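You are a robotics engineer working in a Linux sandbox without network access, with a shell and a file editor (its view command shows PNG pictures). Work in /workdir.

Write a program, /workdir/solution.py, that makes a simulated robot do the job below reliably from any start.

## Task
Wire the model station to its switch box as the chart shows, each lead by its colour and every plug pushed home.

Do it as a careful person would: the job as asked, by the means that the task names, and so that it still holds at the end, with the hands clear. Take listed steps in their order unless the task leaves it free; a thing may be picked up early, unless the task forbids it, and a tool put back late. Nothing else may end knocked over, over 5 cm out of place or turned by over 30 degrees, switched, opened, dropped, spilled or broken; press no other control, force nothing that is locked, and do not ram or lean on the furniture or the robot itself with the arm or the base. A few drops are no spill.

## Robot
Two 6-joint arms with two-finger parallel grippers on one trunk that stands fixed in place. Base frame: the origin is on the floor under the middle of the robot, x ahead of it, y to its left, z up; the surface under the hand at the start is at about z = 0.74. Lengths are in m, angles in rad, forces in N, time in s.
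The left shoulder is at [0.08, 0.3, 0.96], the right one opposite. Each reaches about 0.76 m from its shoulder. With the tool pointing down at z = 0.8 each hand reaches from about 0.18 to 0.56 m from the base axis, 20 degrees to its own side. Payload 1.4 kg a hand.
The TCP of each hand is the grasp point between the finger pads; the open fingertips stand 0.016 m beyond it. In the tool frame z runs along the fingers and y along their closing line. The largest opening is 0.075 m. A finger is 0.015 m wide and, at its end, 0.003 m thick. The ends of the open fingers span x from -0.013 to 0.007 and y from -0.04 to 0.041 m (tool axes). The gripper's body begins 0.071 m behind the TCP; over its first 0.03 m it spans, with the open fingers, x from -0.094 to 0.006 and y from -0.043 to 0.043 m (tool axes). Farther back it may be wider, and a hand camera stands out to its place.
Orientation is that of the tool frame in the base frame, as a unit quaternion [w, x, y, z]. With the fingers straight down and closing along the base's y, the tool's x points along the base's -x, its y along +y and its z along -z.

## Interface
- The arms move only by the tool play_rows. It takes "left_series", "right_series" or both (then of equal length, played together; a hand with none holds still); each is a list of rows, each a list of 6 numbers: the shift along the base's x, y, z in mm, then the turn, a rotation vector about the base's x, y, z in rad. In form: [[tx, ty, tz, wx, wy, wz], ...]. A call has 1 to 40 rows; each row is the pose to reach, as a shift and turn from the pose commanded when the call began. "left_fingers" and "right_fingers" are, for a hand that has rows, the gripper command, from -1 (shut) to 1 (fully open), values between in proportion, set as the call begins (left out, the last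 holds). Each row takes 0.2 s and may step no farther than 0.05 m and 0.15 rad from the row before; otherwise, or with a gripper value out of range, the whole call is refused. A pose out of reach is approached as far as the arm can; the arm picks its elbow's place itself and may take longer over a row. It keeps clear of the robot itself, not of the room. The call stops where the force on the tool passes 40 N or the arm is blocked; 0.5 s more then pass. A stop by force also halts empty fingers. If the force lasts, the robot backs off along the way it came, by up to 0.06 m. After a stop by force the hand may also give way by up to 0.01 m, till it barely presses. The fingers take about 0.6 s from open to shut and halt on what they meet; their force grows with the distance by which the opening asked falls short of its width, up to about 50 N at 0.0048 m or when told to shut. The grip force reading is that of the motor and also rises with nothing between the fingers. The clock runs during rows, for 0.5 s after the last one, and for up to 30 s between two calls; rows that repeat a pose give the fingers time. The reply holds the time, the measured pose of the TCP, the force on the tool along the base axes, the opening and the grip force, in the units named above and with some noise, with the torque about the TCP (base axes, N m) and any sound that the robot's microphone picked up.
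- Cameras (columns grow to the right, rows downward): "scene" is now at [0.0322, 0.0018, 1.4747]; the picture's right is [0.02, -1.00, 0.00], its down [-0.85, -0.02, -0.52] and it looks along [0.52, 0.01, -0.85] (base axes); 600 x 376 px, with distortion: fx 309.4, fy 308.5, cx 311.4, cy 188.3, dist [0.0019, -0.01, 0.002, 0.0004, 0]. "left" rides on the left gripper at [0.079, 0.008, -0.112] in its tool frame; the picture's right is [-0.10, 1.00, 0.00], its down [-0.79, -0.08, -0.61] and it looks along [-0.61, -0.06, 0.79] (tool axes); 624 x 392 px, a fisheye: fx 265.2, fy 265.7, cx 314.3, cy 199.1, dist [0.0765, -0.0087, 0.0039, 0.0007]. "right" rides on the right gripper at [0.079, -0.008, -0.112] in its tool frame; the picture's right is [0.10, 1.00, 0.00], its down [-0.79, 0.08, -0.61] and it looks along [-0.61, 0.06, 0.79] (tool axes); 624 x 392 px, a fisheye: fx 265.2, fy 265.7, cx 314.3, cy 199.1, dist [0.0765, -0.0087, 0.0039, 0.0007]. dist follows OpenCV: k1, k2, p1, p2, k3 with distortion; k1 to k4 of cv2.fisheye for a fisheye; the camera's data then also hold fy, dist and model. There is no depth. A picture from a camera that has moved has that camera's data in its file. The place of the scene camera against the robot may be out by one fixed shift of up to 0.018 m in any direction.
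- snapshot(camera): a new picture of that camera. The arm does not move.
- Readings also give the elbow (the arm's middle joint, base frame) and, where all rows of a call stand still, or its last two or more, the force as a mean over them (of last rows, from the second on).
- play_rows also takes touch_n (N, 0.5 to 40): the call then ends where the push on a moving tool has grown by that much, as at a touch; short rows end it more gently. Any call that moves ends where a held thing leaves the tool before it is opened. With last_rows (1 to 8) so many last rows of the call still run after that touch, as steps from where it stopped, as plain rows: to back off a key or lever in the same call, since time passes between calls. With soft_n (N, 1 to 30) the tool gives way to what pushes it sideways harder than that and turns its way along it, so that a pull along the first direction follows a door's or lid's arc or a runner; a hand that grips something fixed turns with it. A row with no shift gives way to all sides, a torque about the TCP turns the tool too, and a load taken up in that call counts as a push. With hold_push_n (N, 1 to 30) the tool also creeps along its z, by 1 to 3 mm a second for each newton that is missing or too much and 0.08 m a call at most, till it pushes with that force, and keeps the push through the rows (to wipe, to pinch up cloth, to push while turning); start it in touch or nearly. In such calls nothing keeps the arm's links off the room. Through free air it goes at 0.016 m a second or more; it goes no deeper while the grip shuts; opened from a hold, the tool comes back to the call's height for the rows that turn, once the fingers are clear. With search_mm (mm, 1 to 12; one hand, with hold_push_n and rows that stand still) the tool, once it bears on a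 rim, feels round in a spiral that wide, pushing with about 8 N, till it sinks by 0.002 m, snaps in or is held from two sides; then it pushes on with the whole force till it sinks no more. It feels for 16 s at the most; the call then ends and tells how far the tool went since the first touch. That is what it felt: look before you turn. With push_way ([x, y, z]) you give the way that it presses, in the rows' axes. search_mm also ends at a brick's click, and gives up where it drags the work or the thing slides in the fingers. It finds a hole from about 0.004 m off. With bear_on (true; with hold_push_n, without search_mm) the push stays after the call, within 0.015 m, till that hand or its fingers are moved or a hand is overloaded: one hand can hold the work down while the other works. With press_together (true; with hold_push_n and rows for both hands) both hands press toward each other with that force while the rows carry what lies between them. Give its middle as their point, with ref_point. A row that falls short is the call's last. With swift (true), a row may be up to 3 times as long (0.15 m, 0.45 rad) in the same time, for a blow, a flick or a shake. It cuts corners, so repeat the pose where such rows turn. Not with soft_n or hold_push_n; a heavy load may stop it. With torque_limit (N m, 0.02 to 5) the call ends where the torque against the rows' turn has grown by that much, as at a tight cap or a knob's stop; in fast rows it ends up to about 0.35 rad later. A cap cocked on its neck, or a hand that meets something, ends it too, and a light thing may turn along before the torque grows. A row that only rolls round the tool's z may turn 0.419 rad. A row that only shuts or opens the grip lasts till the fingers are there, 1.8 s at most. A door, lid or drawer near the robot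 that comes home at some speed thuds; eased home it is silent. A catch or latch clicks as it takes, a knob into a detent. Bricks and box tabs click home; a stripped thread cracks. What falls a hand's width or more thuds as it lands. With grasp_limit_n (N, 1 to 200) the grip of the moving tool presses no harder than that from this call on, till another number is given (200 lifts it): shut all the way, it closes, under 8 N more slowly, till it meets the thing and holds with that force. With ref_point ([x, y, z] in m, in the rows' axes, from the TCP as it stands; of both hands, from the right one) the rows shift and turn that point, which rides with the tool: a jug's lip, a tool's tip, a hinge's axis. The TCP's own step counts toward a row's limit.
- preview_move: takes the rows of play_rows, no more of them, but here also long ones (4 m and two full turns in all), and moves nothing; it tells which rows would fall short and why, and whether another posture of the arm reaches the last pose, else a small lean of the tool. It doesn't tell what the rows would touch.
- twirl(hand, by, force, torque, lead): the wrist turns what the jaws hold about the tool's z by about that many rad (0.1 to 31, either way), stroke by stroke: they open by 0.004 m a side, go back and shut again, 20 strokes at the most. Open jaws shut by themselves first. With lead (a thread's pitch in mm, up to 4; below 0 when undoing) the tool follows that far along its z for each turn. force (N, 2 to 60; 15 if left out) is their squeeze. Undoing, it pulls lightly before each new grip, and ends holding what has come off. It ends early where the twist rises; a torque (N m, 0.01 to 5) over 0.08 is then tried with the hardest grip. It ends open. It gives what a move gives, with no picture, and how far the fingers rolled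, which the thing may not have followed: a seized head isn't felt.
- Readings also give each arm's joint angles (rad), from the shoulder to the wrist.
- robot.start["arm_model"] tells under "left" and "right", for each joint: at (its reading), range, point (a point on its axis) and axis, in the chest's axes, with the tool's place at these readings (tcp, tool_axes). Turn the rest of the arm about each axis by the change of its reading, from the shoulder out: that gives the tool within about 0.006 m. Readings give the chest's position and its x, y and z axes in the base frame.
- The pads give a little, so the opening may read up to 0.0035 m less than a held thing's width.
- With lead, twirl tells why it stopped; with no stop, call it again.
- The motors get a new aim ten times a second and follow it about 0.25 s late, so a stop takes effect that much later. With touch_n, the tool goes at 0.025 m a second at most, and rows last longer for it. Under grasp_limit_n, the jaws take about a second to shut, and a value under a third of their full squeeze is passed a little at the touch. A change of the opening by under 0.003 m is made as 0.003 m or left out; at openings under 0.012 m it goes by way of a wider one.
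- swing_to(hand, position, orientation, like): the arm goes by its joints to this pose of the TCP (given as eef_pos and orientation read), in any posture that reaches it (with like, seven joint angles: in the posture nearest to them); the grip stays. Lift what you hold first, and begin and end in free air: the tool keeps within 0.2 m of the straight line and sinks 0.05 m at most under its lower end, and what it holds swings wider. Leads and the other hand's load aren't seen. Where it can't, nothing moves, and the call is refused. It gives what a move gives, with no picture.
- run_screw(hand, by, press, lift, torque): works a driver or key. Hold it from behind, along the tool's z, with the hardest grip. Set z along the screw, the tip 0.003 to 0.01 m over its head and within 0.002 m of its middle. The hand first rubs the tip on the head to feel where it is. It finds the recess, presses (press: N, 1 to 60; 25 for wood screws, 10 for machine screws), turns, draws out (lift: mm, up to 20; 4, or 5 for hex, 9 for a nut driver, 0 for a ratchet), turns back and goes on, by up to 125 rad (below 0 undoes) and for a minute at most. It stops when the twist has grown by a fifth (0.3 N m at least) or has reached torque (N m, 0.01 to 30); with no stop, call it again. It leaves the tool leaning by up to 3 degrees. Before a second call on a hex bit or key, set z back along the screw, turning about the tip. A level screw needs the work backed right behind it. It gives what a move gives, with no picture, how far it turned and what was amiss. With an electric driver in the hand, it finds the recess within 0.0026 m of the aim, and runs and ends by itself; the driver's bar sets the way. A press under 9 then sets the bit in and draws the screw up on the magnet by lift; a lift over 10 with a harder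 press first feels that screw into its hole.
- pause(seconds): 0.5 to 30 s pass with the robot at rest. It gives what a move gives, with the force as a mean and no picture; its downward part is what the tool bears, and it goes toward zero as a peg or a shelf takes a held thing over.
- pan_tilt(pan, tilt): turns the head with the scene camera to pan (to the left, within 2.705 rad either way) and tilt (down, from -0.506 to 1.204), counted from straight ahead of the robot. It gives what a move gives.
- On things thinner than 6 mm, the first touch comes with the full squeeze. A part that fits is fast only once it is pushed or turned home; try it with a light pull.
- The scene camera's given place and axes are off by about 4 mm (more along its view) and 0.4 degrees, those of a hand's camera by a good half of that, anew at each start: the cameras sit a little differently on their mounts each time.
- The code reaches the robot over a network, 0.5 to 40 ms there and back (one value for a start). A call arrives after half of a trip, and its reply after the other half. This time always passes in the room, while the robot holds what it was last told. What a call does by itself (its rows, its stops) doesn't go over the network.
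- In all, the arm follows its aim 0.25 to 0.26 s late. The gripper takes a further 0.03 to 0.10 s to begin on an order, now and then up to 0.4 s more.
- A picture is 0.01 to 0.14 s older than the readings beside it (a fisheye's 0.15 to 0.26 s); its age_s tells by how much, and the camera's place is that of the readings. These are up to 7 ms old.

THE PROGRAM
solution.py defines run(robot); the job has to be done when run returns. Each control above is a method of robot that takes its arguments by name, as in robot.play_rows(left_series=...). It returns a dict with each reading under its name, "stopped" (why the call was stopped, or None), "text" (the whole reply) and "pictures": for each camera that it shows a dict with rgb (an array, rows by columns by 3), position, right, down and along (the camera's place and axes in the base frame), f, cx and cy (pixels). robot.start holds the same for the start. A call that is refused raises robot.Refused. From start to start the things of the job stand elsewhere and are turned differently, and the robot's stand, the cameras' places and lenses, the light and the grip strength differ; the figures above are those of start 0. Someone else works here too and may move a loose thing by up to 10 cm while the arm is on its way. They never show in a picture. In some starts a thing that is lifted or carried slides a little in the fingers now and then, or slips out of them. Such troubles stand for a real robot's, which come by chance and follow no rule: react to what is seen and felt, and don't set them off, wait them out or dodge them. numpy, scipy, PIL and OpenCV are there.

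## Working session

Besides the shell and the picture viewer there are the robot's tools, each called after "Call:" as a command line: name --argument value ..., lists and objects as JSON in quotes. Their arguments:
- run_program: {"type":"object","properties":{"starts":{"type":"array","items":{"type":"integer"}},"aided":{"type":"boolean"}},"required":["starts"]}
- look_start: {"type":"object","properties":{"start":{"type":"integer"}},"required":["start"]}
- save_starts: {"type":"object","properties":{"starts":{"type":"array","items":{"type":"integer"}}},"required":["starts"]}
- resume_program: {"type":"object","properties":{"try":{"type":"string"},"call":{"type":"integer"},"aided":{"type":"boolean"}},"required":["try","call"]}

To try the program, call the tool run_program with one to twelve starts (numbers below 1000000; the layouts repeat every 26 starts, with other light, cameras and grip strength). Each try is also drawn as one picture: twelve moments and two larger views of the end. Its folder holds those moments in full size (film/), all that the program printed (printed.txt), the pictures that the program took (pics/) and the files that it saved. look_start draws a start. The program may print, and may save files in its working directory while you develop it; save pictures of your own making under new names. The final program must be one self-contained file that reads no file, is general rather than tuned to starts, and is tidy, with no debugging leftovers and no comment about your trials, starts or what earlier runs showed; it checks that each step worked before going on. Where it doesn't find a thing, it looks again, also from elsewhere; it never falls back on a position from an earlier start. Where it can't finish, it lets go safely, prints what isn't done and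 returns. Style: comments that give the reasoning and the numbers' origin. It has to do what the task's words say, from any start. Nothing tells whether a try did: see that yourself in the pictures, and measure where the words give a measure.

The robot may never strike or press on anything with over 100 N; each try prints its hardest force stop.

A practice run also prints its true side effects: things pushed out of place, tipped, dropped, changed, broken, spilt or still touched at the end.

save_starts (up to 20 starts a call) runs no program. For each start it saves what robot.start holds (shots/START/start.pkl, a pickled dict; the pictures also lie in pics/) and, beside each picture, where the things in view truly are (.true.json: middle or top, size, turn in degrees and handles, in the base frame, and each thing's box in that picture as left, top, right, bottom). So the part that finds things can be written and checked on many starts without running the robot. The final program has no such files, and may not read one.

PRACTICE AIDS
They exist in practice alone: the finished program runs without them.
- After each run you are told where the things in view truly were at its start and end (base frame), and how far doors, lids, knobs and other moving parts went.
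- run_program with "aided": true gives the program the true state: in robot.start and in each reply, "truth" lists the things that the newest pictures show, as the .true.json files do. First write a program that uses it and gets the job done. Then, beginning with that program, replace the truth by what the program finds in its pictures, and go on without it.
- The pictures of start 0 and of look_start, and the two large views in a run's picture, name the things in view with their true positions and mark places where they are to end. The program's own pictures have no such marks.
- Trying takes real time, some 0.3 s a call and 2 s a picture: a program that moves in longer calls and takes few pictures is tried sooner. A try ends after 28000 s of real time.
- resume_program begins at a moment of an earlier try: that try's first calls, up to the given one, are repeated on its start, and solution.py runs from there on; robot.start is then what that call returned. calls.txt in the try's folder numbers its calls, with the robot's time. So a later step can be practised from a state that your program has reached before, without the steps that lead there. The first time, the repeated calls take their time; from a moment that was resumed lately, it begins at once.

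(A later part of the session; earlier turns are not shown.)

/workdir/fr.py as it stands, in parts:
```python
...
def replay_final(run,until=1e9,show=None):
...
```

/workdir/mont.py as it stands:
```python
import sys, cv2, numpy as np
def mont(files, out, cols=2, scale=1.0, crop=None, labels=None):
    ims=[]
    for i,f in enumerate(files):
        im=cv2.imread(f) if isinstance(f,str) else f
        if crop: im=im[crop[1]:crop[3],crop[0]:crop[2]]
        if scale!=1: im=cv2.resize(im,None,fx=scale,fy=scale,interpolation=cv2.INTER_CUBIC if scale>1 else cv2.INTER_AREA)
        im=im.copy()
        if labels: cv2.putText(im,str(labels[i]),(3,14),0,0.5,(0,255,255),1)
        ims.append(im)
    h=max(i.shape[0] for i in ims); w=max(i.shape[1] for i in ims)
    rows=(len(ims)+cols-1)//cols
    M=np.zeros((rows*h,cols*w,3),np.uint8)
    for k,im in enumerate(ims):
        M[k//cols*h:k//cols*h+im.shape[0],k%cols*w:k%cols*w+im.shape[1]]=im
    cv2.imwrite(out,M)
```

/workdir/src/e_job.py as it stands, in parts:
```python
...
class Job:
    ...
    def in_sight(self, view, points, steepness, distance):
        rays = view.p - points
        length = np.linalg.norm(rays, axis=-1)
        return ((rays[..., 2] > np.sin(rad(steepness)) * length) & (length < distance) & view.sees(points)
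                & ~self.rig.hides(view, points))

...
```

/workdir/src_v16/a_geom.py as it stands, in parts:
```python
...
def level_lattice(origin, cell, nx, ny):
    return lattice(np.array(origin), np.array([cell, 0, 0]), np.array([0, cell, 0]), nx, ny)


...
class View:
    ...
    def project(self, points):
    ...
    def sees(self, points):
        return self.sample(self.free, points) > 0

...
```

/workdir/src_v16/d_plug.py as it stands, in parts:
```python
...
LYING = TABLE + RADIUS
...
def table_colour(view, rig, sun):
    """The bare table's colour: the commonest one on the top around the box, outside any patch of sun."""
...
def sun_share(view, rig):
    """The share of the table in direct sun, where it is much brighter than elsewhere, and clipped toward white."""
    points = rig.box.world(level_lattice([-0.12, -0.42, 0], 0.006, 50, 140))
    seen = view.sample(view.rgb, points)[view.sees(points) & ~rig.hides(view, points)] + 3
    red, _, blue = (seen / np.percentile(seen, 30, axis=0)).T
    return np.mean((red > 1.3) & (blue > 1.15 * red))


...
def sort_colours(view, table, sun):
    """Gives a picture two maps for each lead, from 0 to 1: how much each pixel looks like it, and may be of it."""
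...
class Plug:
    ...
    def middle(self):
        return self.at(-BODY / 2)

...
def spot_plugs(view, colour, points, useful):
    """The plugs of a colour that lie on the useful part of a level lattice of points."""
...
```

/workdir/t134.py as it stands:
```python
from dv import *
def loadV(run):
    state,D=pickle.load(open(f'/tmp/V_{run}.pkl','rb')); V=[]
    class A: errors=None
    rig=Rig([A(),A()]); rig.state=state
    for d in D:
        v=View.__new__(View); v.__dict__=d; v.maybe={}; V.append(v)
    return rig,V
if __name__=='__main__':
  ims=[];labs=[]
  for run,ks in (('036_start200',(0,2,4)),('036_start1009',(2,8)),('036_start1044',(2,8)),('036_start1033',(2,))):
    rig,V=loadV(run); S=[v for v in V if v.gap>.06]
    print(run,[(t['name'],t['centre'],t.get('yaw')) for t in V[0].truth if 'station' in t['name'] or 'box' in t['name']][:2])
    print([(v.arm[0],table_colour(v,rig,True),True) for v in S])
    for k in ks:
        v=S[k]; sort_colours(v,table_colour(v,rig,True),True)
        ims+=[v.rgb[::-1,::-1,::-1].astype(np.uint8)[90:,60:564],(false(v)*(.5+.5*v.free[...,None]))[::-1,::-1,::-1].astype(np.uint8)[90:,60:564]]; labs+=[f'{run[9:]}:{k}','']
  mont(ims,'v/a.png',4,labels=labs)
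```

```bash
cd /workdir && cat fv.py | head -40; ls runs/051_start249/pics | wc -l; ls runs/051_start249/film
```

```text
# fv.py RUN t|last:N ...  : hand pictures of a final-build run at robot times
import sys,glob,re,cv2,numpy as np
from mont import mont
def snaps(run):
    t=[float(l.split()[1]) for l in open(f'runs/{run}/calls.txt') if 'snapshot' in l]
    f=sorted((x for x in glob.glob(f'runs/{run}/pics/*.png') if '/000_' not in x),key=lambda x:int(re.search(r'/(\d+)_[a-z]+\.png',x)[1]))
    return np.array(t),f
def im(f):
    a=cv2.imread(f); a=(255*(a/255)**.8).astype(np.uint8)
    return cv2.resize(a[::-1,::-1] if 'scene' not in f else a,(624,392))
if __name__=='__main__':
    t,f=snaps(sys.argv[1]); print(len(t),len(f))
    ks=[]
    for a in sys.argv[2:]:
        if a.startswith('last:'): ks+=list(range(len(f)-int(a[5:]),len(f)))
        elif '-' in a: lo,hi=map(float,a.split('-')); ks+=list(np.where((t>=lo)&(t<=hi))[0])
        else: ks.append(int(np.abs(t-float(a)).argmin()))
    n=len(ks); cols,s=(2,1) if n<5 else (3,.8) if n<13 else (5,.5)
    mont([im(f[k]) for k in ks],'v/a.png',cols,s,labels=[int(t[k]) for k in ks])
692
00_0s.png
01_47s.png
02_137s.png
03_217s.png
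04_342s.png
05_535s.png
06_823s.png
07_1021s.png
08_1257s.png
09_1549s.png
10_2116s.png
11_2393s.png
```

View /workdir/runs/051_start249/film.png

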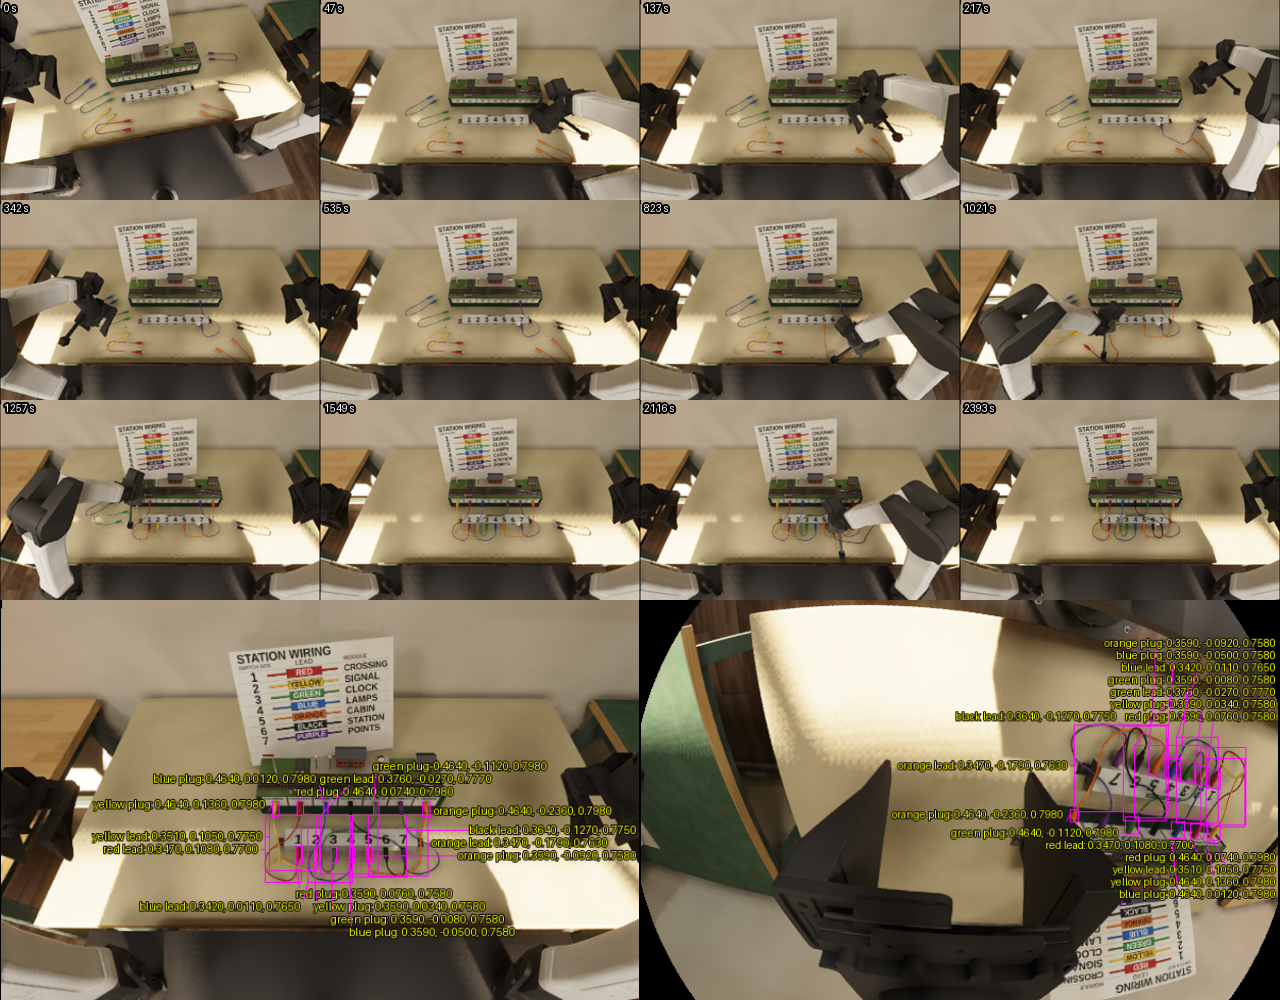

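```bash
cd /workdir; python fv.py 051_start249 212-250; cat src/d_plug.py
```

```text
343 343

# ---------------------------------------------------------------- plugs

PIN, BODY, CONE, RADIUS = 0.014, 0.024, 0.012, 0.006  # a plug's parts, measured in close pictures
LYING = TABLE + RADIUS
# Points of a plug's outline: place along the axis, radius, degrees round the rim (0 is the front's middle).
RIMS = np.array([(s, RADIUS, a) for a in (90, -90) for s in np.linspace(-BODY, 0, 6)]
                + [(0, RADIUS, a) for a in (-65, -45, -28, -10, 10, 28, 45, 65)]
                + [(-BODY, RADIUS, a) for a in (115, -115, 135, -135, 152, -152)]
                + [(-BODY - f * CONE, 0.0044 - 0.0018 * f, a) for f in (0.35, 0.6, 0.85) for a in (90, -90)])
SIDES = np.repeat(np.eye(4, dtype=bool), [6, 6, 8, 12], 1)  # which of them are the two flanks, the nose and the tail
NEUTRAL = 0.3  # the contrast counted for a hidden point, which speaks neither for a pose nor against it
# Colours are logarithms of the shares of the table's colour, which cancels the camera's cast. Light that comes off
# the beige table, as in shadows, shifts the second of these two coordinates only.
CHROMA = np.array([[0.56, -0.795, 0.235], [0.297, 0.094, -0.391]])
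SHADE = 0.11  # by so much, for each unit of the logarithm that the table is darker
# Each lead's hue in that plane and half the way to its nearest neighbour's (degrees).
HUES = {"purple": (-12, 22), "red": (26, 20), "orange": (68, 22), "yellow": (112, 22), "green": (176, 32),
        "blue": (254, 38)}


def table_colour(view, rig, sun):
    """The bare table's colour: the commonest one on the top around the box, outside any patch of sun."""
    points = rig.box.world(level_lattice([-0.14, -0.45, 0], 0.006, 55, 150))
    seen = view.sample(view.rgb, points)[view.sees(points)]
    if len(seen):  # it is light, and warmer than grey
        seen = seen[(seen[:, 0] > (0.6 - 0.15 * sun) * np.percentile(seen[:, 0], 80)) & (seen[:, 2] < 0.9 * seen[:, 0])]
    if len(seen) and sun:
        seen = seen[seen[:, 2] < 1.4 * np.percentile(seen[:, 2], 25)]
    return np.median(seen, 0) if len(seen) > 100 else None


def sun_share(view, rig):
    """The share of the table in direct sun, where it is much brighter than elsewhere, and clipped toward white."""
    points = rig.box.world(level_lattice([-0.12, -0.42, 0], 0.006, 50, 140))
    seen = view.sample(view.rgb, points)[view.sees(points) & ~rig.hides(view, points)] + 3
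    red, _, blue = (seen / np.percentile(seen, 30, axis=0)).T
    return np.mean((red > 1.3) & (blue > 1.15 * red))


def colouring(shares):
    """For each pixel: how dark it is, how pink, how warm, how vivid from 0 to 1, and its hue."""
    logs = np.log(shares)
    pink, warm = np.moveaxis(logs @ CHROMA.T.astype(np.float32), -1, 0)
    dark = np.maximum(-logs.max(-1), 0)
    # Without colour is all from white and black, at -0.08, to the bare table in shade.
    warmer = warm - np.clip(warm, -0.08, SHADE * dark)
    # Leads have a strength of 0.4 or more, and a third of that where a pixel is half table.
    vivid = np.clip((np.hypot(pink, warmer) - 0.04) / 0.18, 0, 1)
    return dark, pink, warm, vivid, np.arctan2((warm + warmer) / 2, pink)


def sort_colours(view, table, sun):
    """Gives a picture two maps for each lead, from 0 to 1: how much each pixel looks like it, and may be of it."""
    view.shares = ((cv2.GaussianBlur(view.rgb, (0, 0), 0.6) + 3) / (table + 3)).astype(np.float32)
    dark, pink, warm, vivid, hue = colouring(view.shares)
    for colour, (own, width) in HUES.items():
        off = np.degrees(np.abs(wrap(hue - np.float32(rad(own)))))
        view.maps[colour] = vivid * np.clip((width - off) / 10 + 0.5, 0, 1)
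    # A camera smears colour more than brightness, which tints a black edge brown; blurring both alike undoes that.
    _, _, soft_warm, soft_vivid, _ = colouring(cv2.GaussianBlur(view.shares, (0, 0), 2))
    tinted = np.minimum(cv2.GaussianBlur(vivid, (0, 0), 1), 2 * soft_vivid)
    colder = SHADE * dark - np.minimum(cv2.GaussianBlur(warm, (0, 0), 0.6), soft_warm)
    # A black plug is 0.2 colder than a shadow that is as dark.
    black = np.clip(colder / 0.1 - 0.5, 0, 1) * np.clip(dark / 0.25 - 1, 0, 1) * np.clip(2 - 4 * tinted, 0, 1)
    # Among the glare of direct sun it is a dull brown instead, 0.05 to 0.1 pinker than its shadow, with a grey sheen.
    glare = sun * np.clip(6 * (view.shares / np.float32([1.1, 1.1, 1.3])).min(-1) - 6, 0, 1)
    dull = (np.clip(8 * cv2.blur(glare, (41, 41)) - 0.5, 0, 1)
            * np.clip(3.5 - 5 * np.maximum(soft_vivid, vivid * (dark == 0)), 0, 1))
    brown = dull * np.clip((pink + 0.05 * dark) / 0.03 - 1.1, 0, 1) * (view.shares.max(-1) < 1.05)
    sheen = dull * np.clip(colder / 0.04 - 0.5, 0, 1) * (1 - 0.8 * glare)
    # Closing fills in a small highlight.
    view.maps["black"] = cv2.morphologyEx(np.maximum(black, brown), cv2.MORPH_CLOSE, np.ones((3, 3)))
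    view.clutter = np.clip(np.maximum(vivid, view.maps["black"]) / 0.25 - 1.6, 0, 1)
    # The sun bleaches the side of a plug that faces it, so glare within a plug's width of a colour may be of it too.
    for colour, share in view.maps.items():
        near = cv2.dilate(cv2.erode(share, np.ones((2, 2))), np.ones((19, 19)))
        view.maybe[colour] = np.maximum(share, near * (sheen if colour == "black" else 0.7 * glare))


class Plug:
    """nose is the middle of the body's front, axis points along the pin."""

    def __init__(self, nose, axis, score=0.0):
        self.nose, self.axis, self.score = np.array(nose, float), unit(axis), score
        self.crowding, self.seen, self.plans = {}, -1, {}

    @property
    def yaw(self):
        return np.arctan2(self.axis[1], self.axis[0])

    @property
    def pitch(self):
        return np.arcsin(self.axis[2])

    def at(self, ahead):
        return self.nose + np.multiply.outer(ahead, self.axis)

    @property
    def middle(self):
        return self.at(-BODY / 2)

    def reversed(self):
        return Plug(self.at(-BODY), -self.axis)

    def moved(self, p, R):
        return Plug(R @ self.nose + p, R @ self.axis, self.score)

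    def seen_from(self, p, R):
        return Plug(R.T @ (self.nose - p), R.T @ self.axis, self.score)


def lying(middle, yaw):
    """A plug flat on the table."""
    return Plug(np.r_[middle[:2], LYING] + heading(yaw) * BODY / 2, heading(yaw))


def outline(view, noses, axes):
    """Points on the outlines of plugs as a camera sees them, the outward directions there, and which show."""
    rays = unit(noses - axes * BODY / 2 - view.p)
    cos = (rays * axes).sum(-1)[:, None]
    side = unit(np.cross(axes, rays))
    ahead = unit(axes - cos * rays)
    cos, sin = np.abs(cos), np.sqrt(1 - cos ** 2)
    along, radius, angle = RIMS[:, 0], RIMS[:, 1], rad(RIMS[:, 2])
    across, forward = radius * np.sin(angle), radius * np.cos(angle) * cos
    points = (noses[:, None] + along[:, None] * axes[:, None] + across[:, None] * side[:, None]
              + forward[..., None] * ahead[:, None])
    square = np.abs(np.cos(angle)) < 0.01
    out = unit((np.where(square, 1, cos + 0.15) * np.sin(angle))[..., None] * side[:, None]
               + np.cos(angle)[:, None] * ahead[:, None])
    # The cone hides the middle of the rear rim, unless the rim hides the cone.
    behind = (-BODY - along) * sin - forward
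    shows = np.where(along < -BODY, behind > RADIUS * cos * 0.9,
                     (along > -BODY) | square | (np.abs(across) > 0.0042) | (RADIUS * cos > 0.6 * CONE * sin))
    return points, out, shows


def rest_height(pitch):
    """Of the middle of a plug that its springy cord tips over its rim, or farther onto its pin or tail."""
    cos, sin = np.cos(pitch), np.abs(np.sin(pitch))
    return np.maximum(RADIUS * cos + BODY / 2 * sin, 0.002 * cos + (BODY / 2 + PIN) * sin)


def contrasts(view, colour, noses, axes, blur, swell=0.0):
    """For points on each pose's outline: how much more of the colour lies just inside than just outside, whether the
    plug itself lets the point show, and how much of another lead lies there, whose edge it might be."""
    points, out, shows = outline(view, noses, axes)
    step = np.minimum(blur * np.linalg.norm(noses - view.p, axis=1) / view.f[0], 0.7 * RADIUS)[:, None, None]
    pixels = view.project([points + (swell - step) * out, points + (swell + step) * out])
    share = np.array([view.pick(view.maybe[colour], pixels[0]), view.pick(view.maps[colour], pixels[1])])
    return (np.where(view.pick(view.free, pixels).all(0), share[0] - share[1], NEUTRAL), shows,
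            np.maximum(view.pick(view.clutter, pixels) - 2 * share, 0).max(0))


def filling(view, colour, noses, axes):
    """How much of each pose's body has the colour."""
    side = unit(np.cross(axes, noses - view.p))
    along, across = (x.reshape(-1, 1) for x in np.meshgrid(np.linspace(-0.02, -0.004, 4), [-0.0035, 0, 0.0035]))
    return view.sample(view.maybe[colour], noses[:, None] + along * axes[:, None] + across * side[:, None]).mean(1)


def outline_scores(view, colour, noses, axes, blur, swell, shows):
    contrast, showing, covered = contrasts(view, colour, noses, axes, blur, swell)
    counts = (showing if shows is None else shows) * (1 - covered)
    return 0.75 * ((contrast - NEUTRAL) * counts).mean(1) + 0.25 * filling(view, colour, noses, axes)


def plug_score(view, colour, nose, axis):
    """From 0 to 1. A cord fits some sides of the outline, but does not fill it; a large thing has no outline."""
    (contrast,), (shows,), _ = contrasts(view, colour, nose[None], axis[None], 2)
    sides = [contrast[side & shows].mean() for side in SIDES if (side & shows).any()]
    return float(np.mean(sides) * (0.3 + 0.7 * filling(view, colour, nose[None], axis[None])[0]))


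def fit_plug(views, colour, guess, search, trust=None):
    """Fits a plug's pose to pictures by sampling poses and closing in on the best ones.

    search and trust are spreads about the guess: along, sideways, up (m), yaw, pitch (rad). The first is where to
    look; the second what is known beforehand, which settles what one picture cannot show, such as the distance.
    """
    random = np.random.default_rng(0)
    # Colour bleeds over an edge by up to a pixel. A sixth unknown takes that up, lest the plug seem nearer or longer.
    search = np.r_[search, 0.0002]
    trust = search * 4 if trust is None else np.r_[trust, 0.0008]
    frame = rotm(-guess.yaw * UP)

    def poses(x):
        pitch = guess.pitch + x[:, 4]
        axes = heading(guess.yaw + x[:, 3], pitch)
        rise = rest_height(pitch) - rest_height(guess.pitch)
        return guess.middle + x[:, :3] @ frame + rise[:, None] * UP + axes * BODY / 2, axes

    mean, spread, shows = np.zeros(6), np.diag(search ** 2), {}
    for blur, count in ((4, 1500), (3, 600), (2.5, 400), (2, 300)) + ((1.4, 300),) * 5:
        root = np.linalg.cholesky(spread + 1e-14 * np.eye(6))
        x = np.vstack([mean, mean + random.standard_normal((count, 6)) @ root.T])
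        if blur < 2 and not shows:
            shows = {view: outline(view, *poses(x[:1]))[2].repeat(count + 1, 0) for view in views}
        scores = sum(outline_scores(view, colour, *poses(x), blur, x[:, 5:, None], shows.get(view)) for view in views)
        best = x[np.argsort(0.01 * ((x / trust) ** 2).sum(1) - scores)[:24]]
        mean, spread = best.mean(0), 2 * np.cov(best.T) + 0.02 * np.diag(np.diag(spread))
    nose, axis = poses(mean[None])
    return Plug(nose[0], axis[0], np.mean([plug_score(view, colour, nose[0], axis[0]) for view in views]))


def tail_evidence(view, colour, plug):
    """Colour behind a plug, where its cone must be, less colour where its bare pin must be."""
    share, beyond = view.maps[colour], np.linspace(0.004, 0.016, 7)
    return float(view.sample(share, plug.at(-BODY - beyond)).mean() - view.sample(share, plug.at(beyond)).mean())


def fit_either_way(view, colour, guess, search, trust=None, bias=0.0):
    """Fits a plug as guessed and turned end for end, which wins only if it is better by bias."""
    both = [fit_plug([view], colour, way, search, trust) for way in (guess, guess.reversed())]
    merits = [plug.score + 0.3 * tail_evidence(view, colour, plug) for plug in both]
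    return both[int(merits[1] > merits[0] + bias)]


def spot_plugs(view, colour, points, useful):
    """The plugs of a colour that lie on the useful part of a level lattice of points."""
    cell, half = points[0, 1, 0] - points[0, 0, 0], 14
    share = view.sample(view.maps[colour], points)
    bleached = (view.sample(view.maybe[colour], points) - share) * view.sees(points)
    share[~view.sees(points)] = 0.4 if colour == "black" else 0
    x, y = np.meshgrid(*[np.arange(-half, half + 1) * cell] * 2)
    yaws = rad(np.arange(0, 180, 15))
    fits = []
    for yaw in yaws:
        along, across = np.abs(x * np.cos(yaw) + y * np.sin(yaw)), np.abs(y * np.cos(yaw) - x * np.sin(yaw))
        body = (along < BODY / 2) & (across < RADIUS - 0.001)
        flanks = (along < BODY / 2 + 0.004) & (across > RADIUS + 0.002) & (across < RADIUS + 0.007)
        ends = (along > BODY / 2 + 0.006) & (along < BODY / 2 + 0.012) & (across < RADIUS + 0.002)
        kernel = body / body.sum() - 0.7 * flanks / flanks.sum() - 0.3 * ends / ends.sum()
        fits.append(cv2.filter2D(share, -1, kernel) + cv2.filter2D(bleached, -1, 0.5 * body / body.sum()))
    best = np.max(fits, 0) * useful
    peaks = np.argwhere((best > 0.33) & (best == cv2.dilate(best.astype(np.float64), np.ones((7, 7)))))
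    plugs = []
    for j, i in sorted(peaks, key=lambda peak: -best[tuple(peak)])[:5]:
        guess = lying(points[j, i], yaws[np.argmax([fit[j, i] for fit in fits])])
        plug = fit_either_way(view, colour, guess, (0.003, 0.002, 1e-4, 0.15, 1e-3))
        if colour == "black":  # much else is black, but is larger or has no cord
            ring = plug.middle + 0.026 * heading(rad(np.arange(0, 360, 10)))
            plug.score -= (2 * max(view.sample(view.maps[colour] * view.free, ring).mean() - 0.06, 0)
                           + 0.5 * max(1 - view.sample((1 - view.clutter) * view.free, ring).mean() - 0.3, 0)
                           + max(0.3 - tail_evidence(view, colour, plug), 0))
        plugs.append(plug)
    return [plug for plug in plugs if plug.score > 0.4]


def find_held(view, colour, plug):
    """Moves a held plug across its axis, and pitches it, until both its rims fit the picture of that hand's camera."""
    logs = np.log(view.shares + 0.1)
    # The fingers' shade and the face's sheen wash the colour out. What is left of its hue counts, and that every
    # lead is dark in at least one channel.
    own = -logs.max(-1) if colour == "black" else 1.5 * logs @ (heading(rad(HUES[colour][0]))[:2] @ CHROMA)
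    own = (own - np.log(view.shares.min(-1) + 0.3)).astype(np.float32)
    back = unit(view.p - plug.nose)
    top = unit(back - plug.axis * (back @ plug.axis))
    side = np.cross(top, plug.axis)

    def edges(image, middles, arc):
        """Inside less outside along rims, arc degrees to each side of the top."""
        angles = rad(np.linspace(-arc, arc, 31))[:, None]
        out = np.cos(angles) * top + np.sin(angles) * side
        return np.subtract(*(view.sample(image, middles + (RADIUS + off) * out) for off in (-0.0008, 0.0008)))

    # The fingers keep it centred to about a millimetre, and hide its front rim from about 50 degrees on.
    asides, rises = np.linspace(-0.00125, 0.00125, 11), np.linspace(-0.008, 0.008, 65)
    noses = (plug.nose + asides[:, None, None] * side + rises[:, None] * top).reshape(-1, 1, 3)
    steps = edges(own, noses, 50)
    beyond = view.sample(view.maps[colour], noses + np.linspace(0.008, 0.01, 5)[:, None] * top)
    front = (np.tanh(steps / 0.2) + 0.3 * steps).mean(1) - beyond.mean(1)
    rear = np.tanh(np.linalg.norm(edges(logs, noses - (BODY + 0.0005) * plug.axis, 150), axis=-1) / 0.4).mean(1)
    plain = -back @ plug.axis > np.cos(rad(28))  # only from nearly behind does the rear rim tell the pitch
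    pitches, shifts = np.arctan((rises[:, None] - rises) / BODY), (rises[:, None] + rises) / 2
    score = front.reshape(11, 65, 1) + plain * rear.reshape(11, 1, 65) - 2 * pitches ** 2 - (shifts / 0.01) ** 2
    i, j, k = np.unravel_index(score.argmax(), score.shape)
    pitch = pitches[j, k] if plain and abs(pitches[j, k]) > rad(2) else 0.0  # it errs by about a degree
    return Plug(plug.nose + asides[i] * side + rises[j] * top, heading(plug.yaw, plug.pitch + pitch))
```

View /workdir/v/a.png

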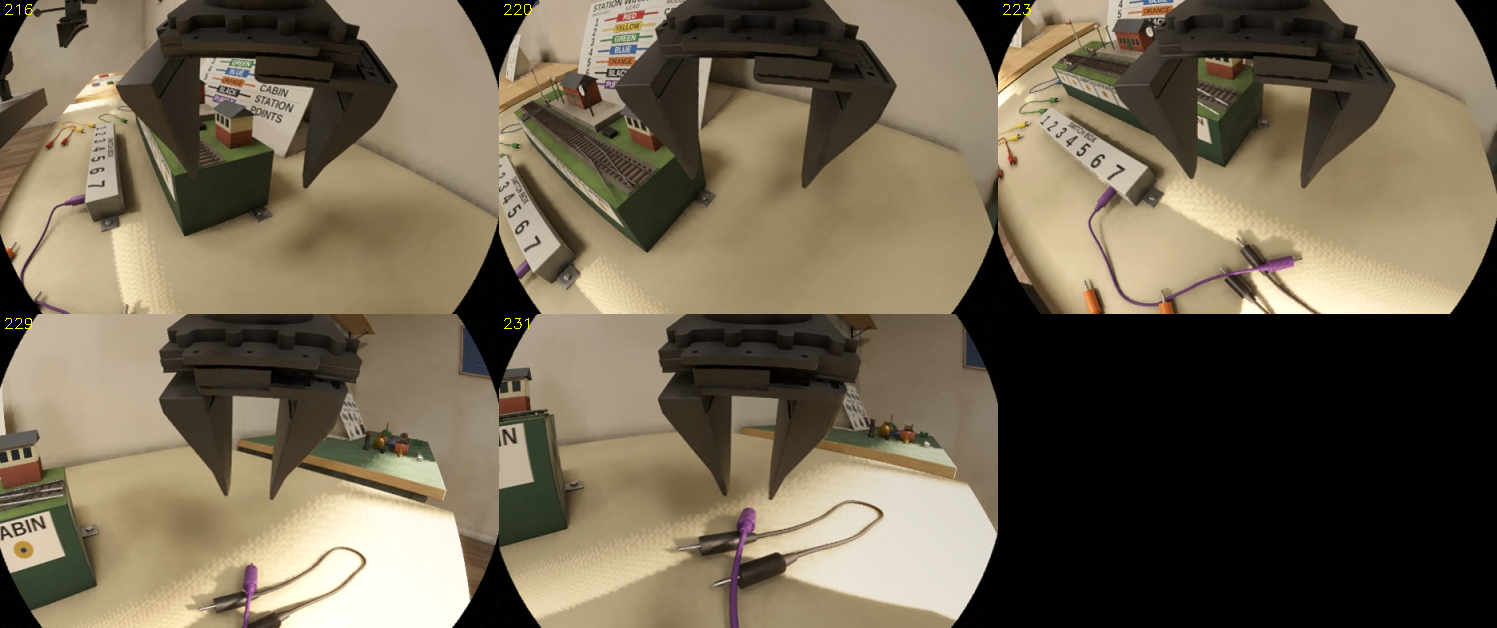

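```bash
cd /workdir && cat fr.py; ls shots | tr '\n' ' '; echo; cat t137.py | head -60; nproc
```

```text
# offline replay of the tracking for a final-build run (needs shots/START/start.pkl)
from dv import *
from fv import snaps
def replay_final(run,until=1e9,show=None):
    st=pickle.load(open(f'shots/{run.split("start")[1]}/start.pkl','rb'))
    class R_: start=st
    arms=[Arm(R_,'left'),Arm(R_,'right')]; rig=Rig(arms)
    mount={}
    for a in arms:
        v=View(st['pictures'][a.side]); p,R=a.chain.pose(a.q); mount[a.side]=(R.T@(v.p-p),R.T@v.R)
    t,f=snaps(run)
    L=[l.split() for l in open(f'runs/{run}/calls.txt')]; idx=[i for i,l in enumerate(L) if l[3]=='snapshot']
    good={'left':0,'right':0}; learned=False; out=[]
    for k,x in enumerate(f):
        if t[k]>until: break
        d=json.load(open(x[:-3]+'json')); d['rgb']=cv2.imread(x)[...,::-1]; v=View(d)
        side=x.split('_')[-1][:-4]
        if side=='scene': rig.set(rig.locate(v)[0]); continue
        a=arms[side=='right']; mp,mR=mount[side]; R=v.R@mR.T; q=a.chain.solve(v.p-R@mp,R)
        if q is None: continue
        a.q=q; d6=lambda j: 0<j<len(idx) and idx[j]-idx[j-1]==6
        touch=d6(k) and d6(k+1); a.gap=0.011 if d6(k) or d6(k+1) else 0.028 if v.p[2]<0.93 or not learned else 0.075
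        a.place(v)
        for fg in a.fingers(): v.cover(fg,2)
        v.free[int(.74*392):,125:499]=0
        before=a.pose()[0]; rest=a.rest; v.p0,v.R0=v.p,v.R
        ok=(rig.track(a,v,learn=not touch) if good[side] else rig.lock(a,v,17))
        v.ok,v.t,v.arm,v.state=ok,t[k],a,rig.state; out.append(v)
        if show and show[0]<=t[k]<=show[1]: print(int(t[k]),side,'T'*touch,ok,getattr(v,'fit',None),np.round((a.pose()[0]-before)*1000,1),np.round(a.pose()[0],4),np.round(rig.box.pose,4))
        if touch: a.rest=rest
        if ok and not learned:
            good[side]+=1; rig.gather(v)
            if good['right']==6: rig.learn(); learned=True
    return rig,out
if __name__=='__main__':
    replay_final(sys.argv[1],float(sys.argv[3]),(float(sys.argv[2]),float(sys.argv[3])))
0 1 10 1000 1001 1002 1003 1004 1005 1006 1007 1008 1009 1010 1011 1012 1013 1014 1015 1016 1017 1018 1019 1020 1021 1022 1023 1024 1025 1026 1027 1028 1029 1030 1031 1032 1033 1034 1035 1036 1037 1038 1039 1040 1041 1042 1043 1044 1045 1046 1047 1048 1049 1050 1051 1052 1053 1054 1055 1056 1057 1058 1059 1060 1061 1062 1063 1064 1065 1066 1067 1068 1069 1070 1071 1072 1073 1074 1075 1076 1077 11 12 13 14 15 16 164 17 172 175 176 18 184 19 199 2 20 200 202 205 21 211 22 223 225 226 227 229 23 230 231 232 233 234 235 236 237 238 239 24 240 241 242 243 244 245 246 247 248 249 25 250 251 252 253 254 255 256 257 258 259 260 261 262 3 4 5 6 7 8 9 
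from t134 import *
ims=[]; col=sys.argv[1]
PP={'orange':{'036_start200':[.315,-.375,.746],'036_start1009':[.42,-.104,.746]},'black':{'036_start200':[.37,-.45,.746],'036_start1009':[.468,-.172,.746],'036_start1044':[.415,-.25,.746]}}[col]
for run,P in PP.items():
  rig,V=loadV(run); n=0
  for v in [v for v in V if v.gap>.06]:
    P=np.array(P)
    if np.linalg.norm(v.p-P)>.36 or not v.sees(P[None])[0] or n>=8/len(PP): continue
    n+=1; sort_colours(v,table_colour(v,rig,True),True); u=v.project(P); c=(623-u[0],391-u[1])
    cut=lambda a:cv2.resize(cv2.getRectSubPix(np.ascontiguousarray(a[::-1,::-1],np.float32),(80,90),tuple(map(float,c))),None,fx=2.6,fy=2.6,interpolation=cv2.INTER_NEAREST)
    g=lambda a:np.clip(cut(a),0,255).astype(np.uint8)[...,None].repeat(3,2)
    ims.append(np.vstack([cut(v.rgb[...,::-1]).astype(np.uint8),cut(false(v)[...,::-1]).astype(np.uint8),g(255*v.maps[col]),g(255*v.maybe[col])]))
mont(ims,'v/a.png',len(ims))
2
```

```bash
cd /workdir && head -20 dv.py; cat > t152.py <<'EOF'
from fr import *
import time
run=sys.argv[1]
rig,V=replay_final(run,float(sys.argv[2]))
print([ (int(v.t),v.arm.side[0],round(sun_share(v,rig),2)) for v in V])
for v in V: v.side=v.arm.side
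pickle.dump((rig,V),open('/tmp/V_'+run+'.pkl','wb'))
EOF
time python t152.py 051_start249 520
```

```text
import pickle,time,sys,json,glob
from mont import *
for f in ('a_geom','b_arm','c_rig','d_plug','e_job'): exec(open(f'src/{f}.py').read())
exec(open('devlib.py').read())
np.set_printoptions(precision=4,suppress=True,linewidth=200)
def load(run):
    d=sorted(glob.glob(f'runs/{run}') or glob.glob(f'runs/{run}*'))[-1]
    st,C,L=pickle.load(open(d+'/log.pkl','rb'))
    for i,c in enumerate(C):
        for p in (c[2].get('pictures') or {}).values(): p['file']=f'{d}/im{i:05d}.webp'
    return st,C,L
def picture(C,i):
    (c,p),=C[i][2]['pictures'].items()
    return {**p,'rgb':cv2.imread(p['file'])[...,::-1] if p['rgb'] is None else cv2.imdecode(p['rgb'],1)}
def logview(C,l):
    v=View(picture(C,l[3])); v.p,v.R=l[4],l[5]; v.table=l[8]; v.tag=l[1]; v.hand=l[6]; v.gap=l[7]; v.truth=l[9]; v.state=l[10]
    p,R=v.hand
    for sg in (1,-1): v.cover(((np.vstack([FINGER*[1,0,1],FINGER])+[0,v.gap/2,0])*[1,sg,1])@R.T+p,2)
    v.free[int(0.74*len(v.free)):,125:499]=0
    sort_colours(v,v.table,len(l)>13 and l[13]); v.call=l[3]; return v
[(10, 'l', np.float64(0.05)), (13, 'l', np.float64(0.08)), (15, 'l', np.float64(0.04)), (17, 'l', np.float64(0.01)), (20, 'l', np.float64(0.1)), (22, 'l', np.float64(0.1)), (25, 'l', np.float64(0.04)), (27, 'l', np.float64(0.08)), (35, 'r', np.float64(0.04)), (37, 'r', np.float64(0.03)), (39, 'r', np.float64(0.02)), (41, 'r', np.float64(0.07)), (45, 'r', np.float64(0.01)), (47, 'r', np.float64(0.22)), (50, 'r', np.float64(0.04)), (53, 'r', np.float64(0.12)), (57, 'r', np.float64(0.07)), (61, 'r', np.float64(0.02)), (64, 'r', np.float64(0.03)), (70, 'r', np.float64(0.04)), (74, 'r', np.float64(0.01)), (78, 'r', np.float64(0.01)), (87, 'l', np.float64(0.01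)), (91, 'l', np.float64(0.05)), (95, 'l', np.float64(0.07)), (99, 'l', np.float64(0.07)), (108, 'r', np.float64(0.02)), (110, 'r', np.float64(0.21)), (126, 'r', np.float64(0.23)), (137, 'r', np.float64(0.06)), (141, 'r', np.float64(0.03)), (145, 'r', np.float64(0.03)), (147, 'r', np.float64(0.03)), (175, 'r', np.float64(0.07)), (181, 'r', np.float64(0.06)), (188, 'r', np.float64(0.08)), (216, 'r', np.float64(0.01)), (220, 'r', np.float64(0.03)), (223, 'r', np.float64(0.02)), (229, 'r', np.float64(0.23)), (231, 'r', np.float64(0.28)), (253, 'r', np.float64(0.08)), (259, 'r', np.float64(0.07)), (266, 'r', np.float64(0.08)), (297, 'r', np.float64(0.09)), (301, 'r', np.float64(0.03)), (304, 'r', np.float64(0.03)), (309, 'r', np.float64(0.14)), (313, 'r', np.float64(0.01)), (319, 'r', np.float64(0.04)), (322, 'r', np.float64(0.07)), (327, 'r', np.float64(0.02)), (334, 'l', np.float64(0.07)), (338, 'l', np.float64(0.05)), (342, 'l', np.float64(0.07)), (347, 'l', np.float64(0.01)), (354, 'r', np.float64(0.01)), (357, 'r', np.float64(0.01)), (361, 'r', np.float64(0.02)), (365, 'r', np.float64(0.01)), (370, 'r', np.float64(0.11)), (374, 'r', np.float64(0.01)), (379, 'r', np.float64(0.12)), (382, 'r', np.float64(0.2)), (387, 'r', np.float64(0.01)), (395, 'l', np.float64(0.0)), (400, 'l', np.float64(0.0)), (404, 'l', np.float64(0.04)), (408, 'l', np.float64(0.04)), (416, 'r', np.float64(0.01)), (420, 'r', np.float64(0.08)), (424, 'r', np.float64(0.05)), (427, 'r', np.float64(0.01)), (431, 'r', np.float64(0.16)), (436, 'r', np.float64(0.01)), (441, 'r', np.float64(0.03)), (444, 'r', np.float64(0.07)), (448, 'r', np.float64(0.03)), (455, 'l', np.float64(0.07)), (459, 'l', np.float64(0.05)), (463, 'l', np.float64(0.08)), (468, 'l', np.float64(0.01)), (475, 'r', np.float64(0.01)), (478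, 'r', np.float64(0.01)), (482, 'r', np.float64(0.02)), (486, 'r', np.float64(0.01)), (490, 'r', np.float64(0.1)), (494, 'r', np.float64(0.01)), (499, 'r', np.float64(0.11)), (503, 'r', np.float64(0.18)), (507, 'r', np.float64(0.01)), (516, 'l', np.float64(0.0))]Traceback (most recent call last):
  File "/workdir/t152.py", line 7, in <module>
    pickle.dump((rig,V),open('/tmp/V_'+run+'.pkl','wb'))
    ~~~~~~~~~~~^^^^^^^^^^^^^^^^^^^^^^^^^^^^^^^^^^^^^^^^^
AttributeError: Can't get local object 'replay_final.<locals>.R_'

real	0m9.481s
user	0m9.291s
sys	0m0.356s
```

```bash
cd /workdir && cat > t153.py <<'EOF'
from fr import *
run=sys.argv[1]
rig,V=replay_final(run,float(sys.argv[2]))
job=Job.__new__(Job); job.rig=rig
P=np.array([.36,-.42,LYING])
for sun in (False,True):
    tints={a:np.median([t for t in (table_colour(v,rig,sun) for v in V if v.arm.side==a) if t is not None],0) for a in ('left','right')}
    print('sun',sun,tints)
    for v in V:
        if np.linalg.norm(v.p-P)<.36 and v.sees(P[None])[0] and v.p[2]>.93:
            t=table_colour(v,rig,sun); u=tints[v.arm.side]
            odd=t is None or np.ptp(np.log(t/u))>(.06 if sun else .15)
            sort_colours(v,u if odd else t,sun)
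            pts=level_lattice(np.r_[P[:2]-.15,LYING],.002,150,150)
            print(int(v.t),odd,[(np.round(p.middle[:2],3).tolist(),round(p.score,2)) for p in spot_plugs(v,'black',pts,job.in_sight(v,pts,25,.4))])
EOF
python t153.py 051_start249 520 | sed 's/np.float64//g; s/np.float32//g'
```

```text
sun False {'left': array([167.3691, 151.4629, 116.248 ], dtype=float32), 'right': array([160.5625, 141.8408, 105.8682], dtype=float32)}
53 False []
61 False []
137 False []
223 False []
309 False [([0.351, -0.376], (0.41))]
319 False []
379 False [([0.374, -0.373], (0.42))]
382 False []
431 False [([0.348, -0.377], (0.4))]
441 False []
499 False [([0.374, -0.373], (0.42))]
503 False []
sun True {'left': array([160.0938, 145.2798, 109.4375], dtype=float32), 'right': array([136.0503, 118.4023,  85.5391], dtype=float32)}
53 False [([0.351, -0.375], (0.84)), ([0.389, -0.389], (0.8))]
61 False [([0.387, -0.388], (0.72)), ([0.349, -0.375], (0.55))]
137 False [([0.35, -0.377], (0.87)), ([0.387, -0.39], (0.62))]
223 False [([0.351, -0.375], (0.51)), ([0.383, -0.375], (0.44))]
309 False [([0.376, -0.373], (0.51))]
319 False []
379 True []
382 True []
431 False [([0.374, -0.374], (0.51))]
441 False []
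499 True []
503 True []
```

```bash
cd /workdir && cat > t154.py <<'EOF'
from fr import *
run=sys.argv[1]
rig,V=replay_final(run,float(sys.argv[2]))
P=np.array([.37,-.385,LYING]); sun=True; ims=[]
tints={a:np.median([t for t in (table_colour(v,rig,sun) for v in V if v.arm.side==a) if t is not None],0) for a in ('left','right')}
for v in V:
    if int(v.t) in (53,61,309,319,379,382):
        t=table_colour(v,rig,sun); u=tints[v.arm.side]
        odd=t is None or np.ptp(np.log(t/u))>(.06 if sun else .15)
        print(int(v.t),t,u,odd)
        sort_colours(v,u if odd else t,sun); q=v.project(P); c=(623-q[0],391-q[1])
        cut=lambda a:cv2.resize(cv2.getRectSubPix(np.ascontiguousarray(a[::-1,::-1],np.float32),(100,100),tuple(map(float,c))),None,fx=2.5,fy=2.5,interpolation=cv2.INTER_NEAREST)
        g=lambda a:np.clip(cut(a),0,255).astype(np.uint8)[...,None].repeat(3,2)
        ims.append(np.vstack([cut(v.rgb[...,::-1]).astype(np.uint8),g(255*v.maps['black']),g(255*v.maybe['black'])]))
mont(ims,'v/a.png',len(ims))
EOF
python t154.py 051_start249 400
```

```text
53 [139.7915 120.2031  84.334 ] [136.     118.4375  85.7344] False
61 [167.0234 147.1221 107.9199] [136.     118.4375  85.7344] False
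309 [146.1562 124.8125  87.1953] [136.     118.4375  85.7344] False
319 [130.5508 115.3936  83.9736] [136.     118.4375  85.7344] False
379 [133.9927 114.1699  79.23  ] [136.     118.4375  85.7344] True
382 [128.1875 108.9316  75.5898] [136.     118.4375  85.7344] True
```

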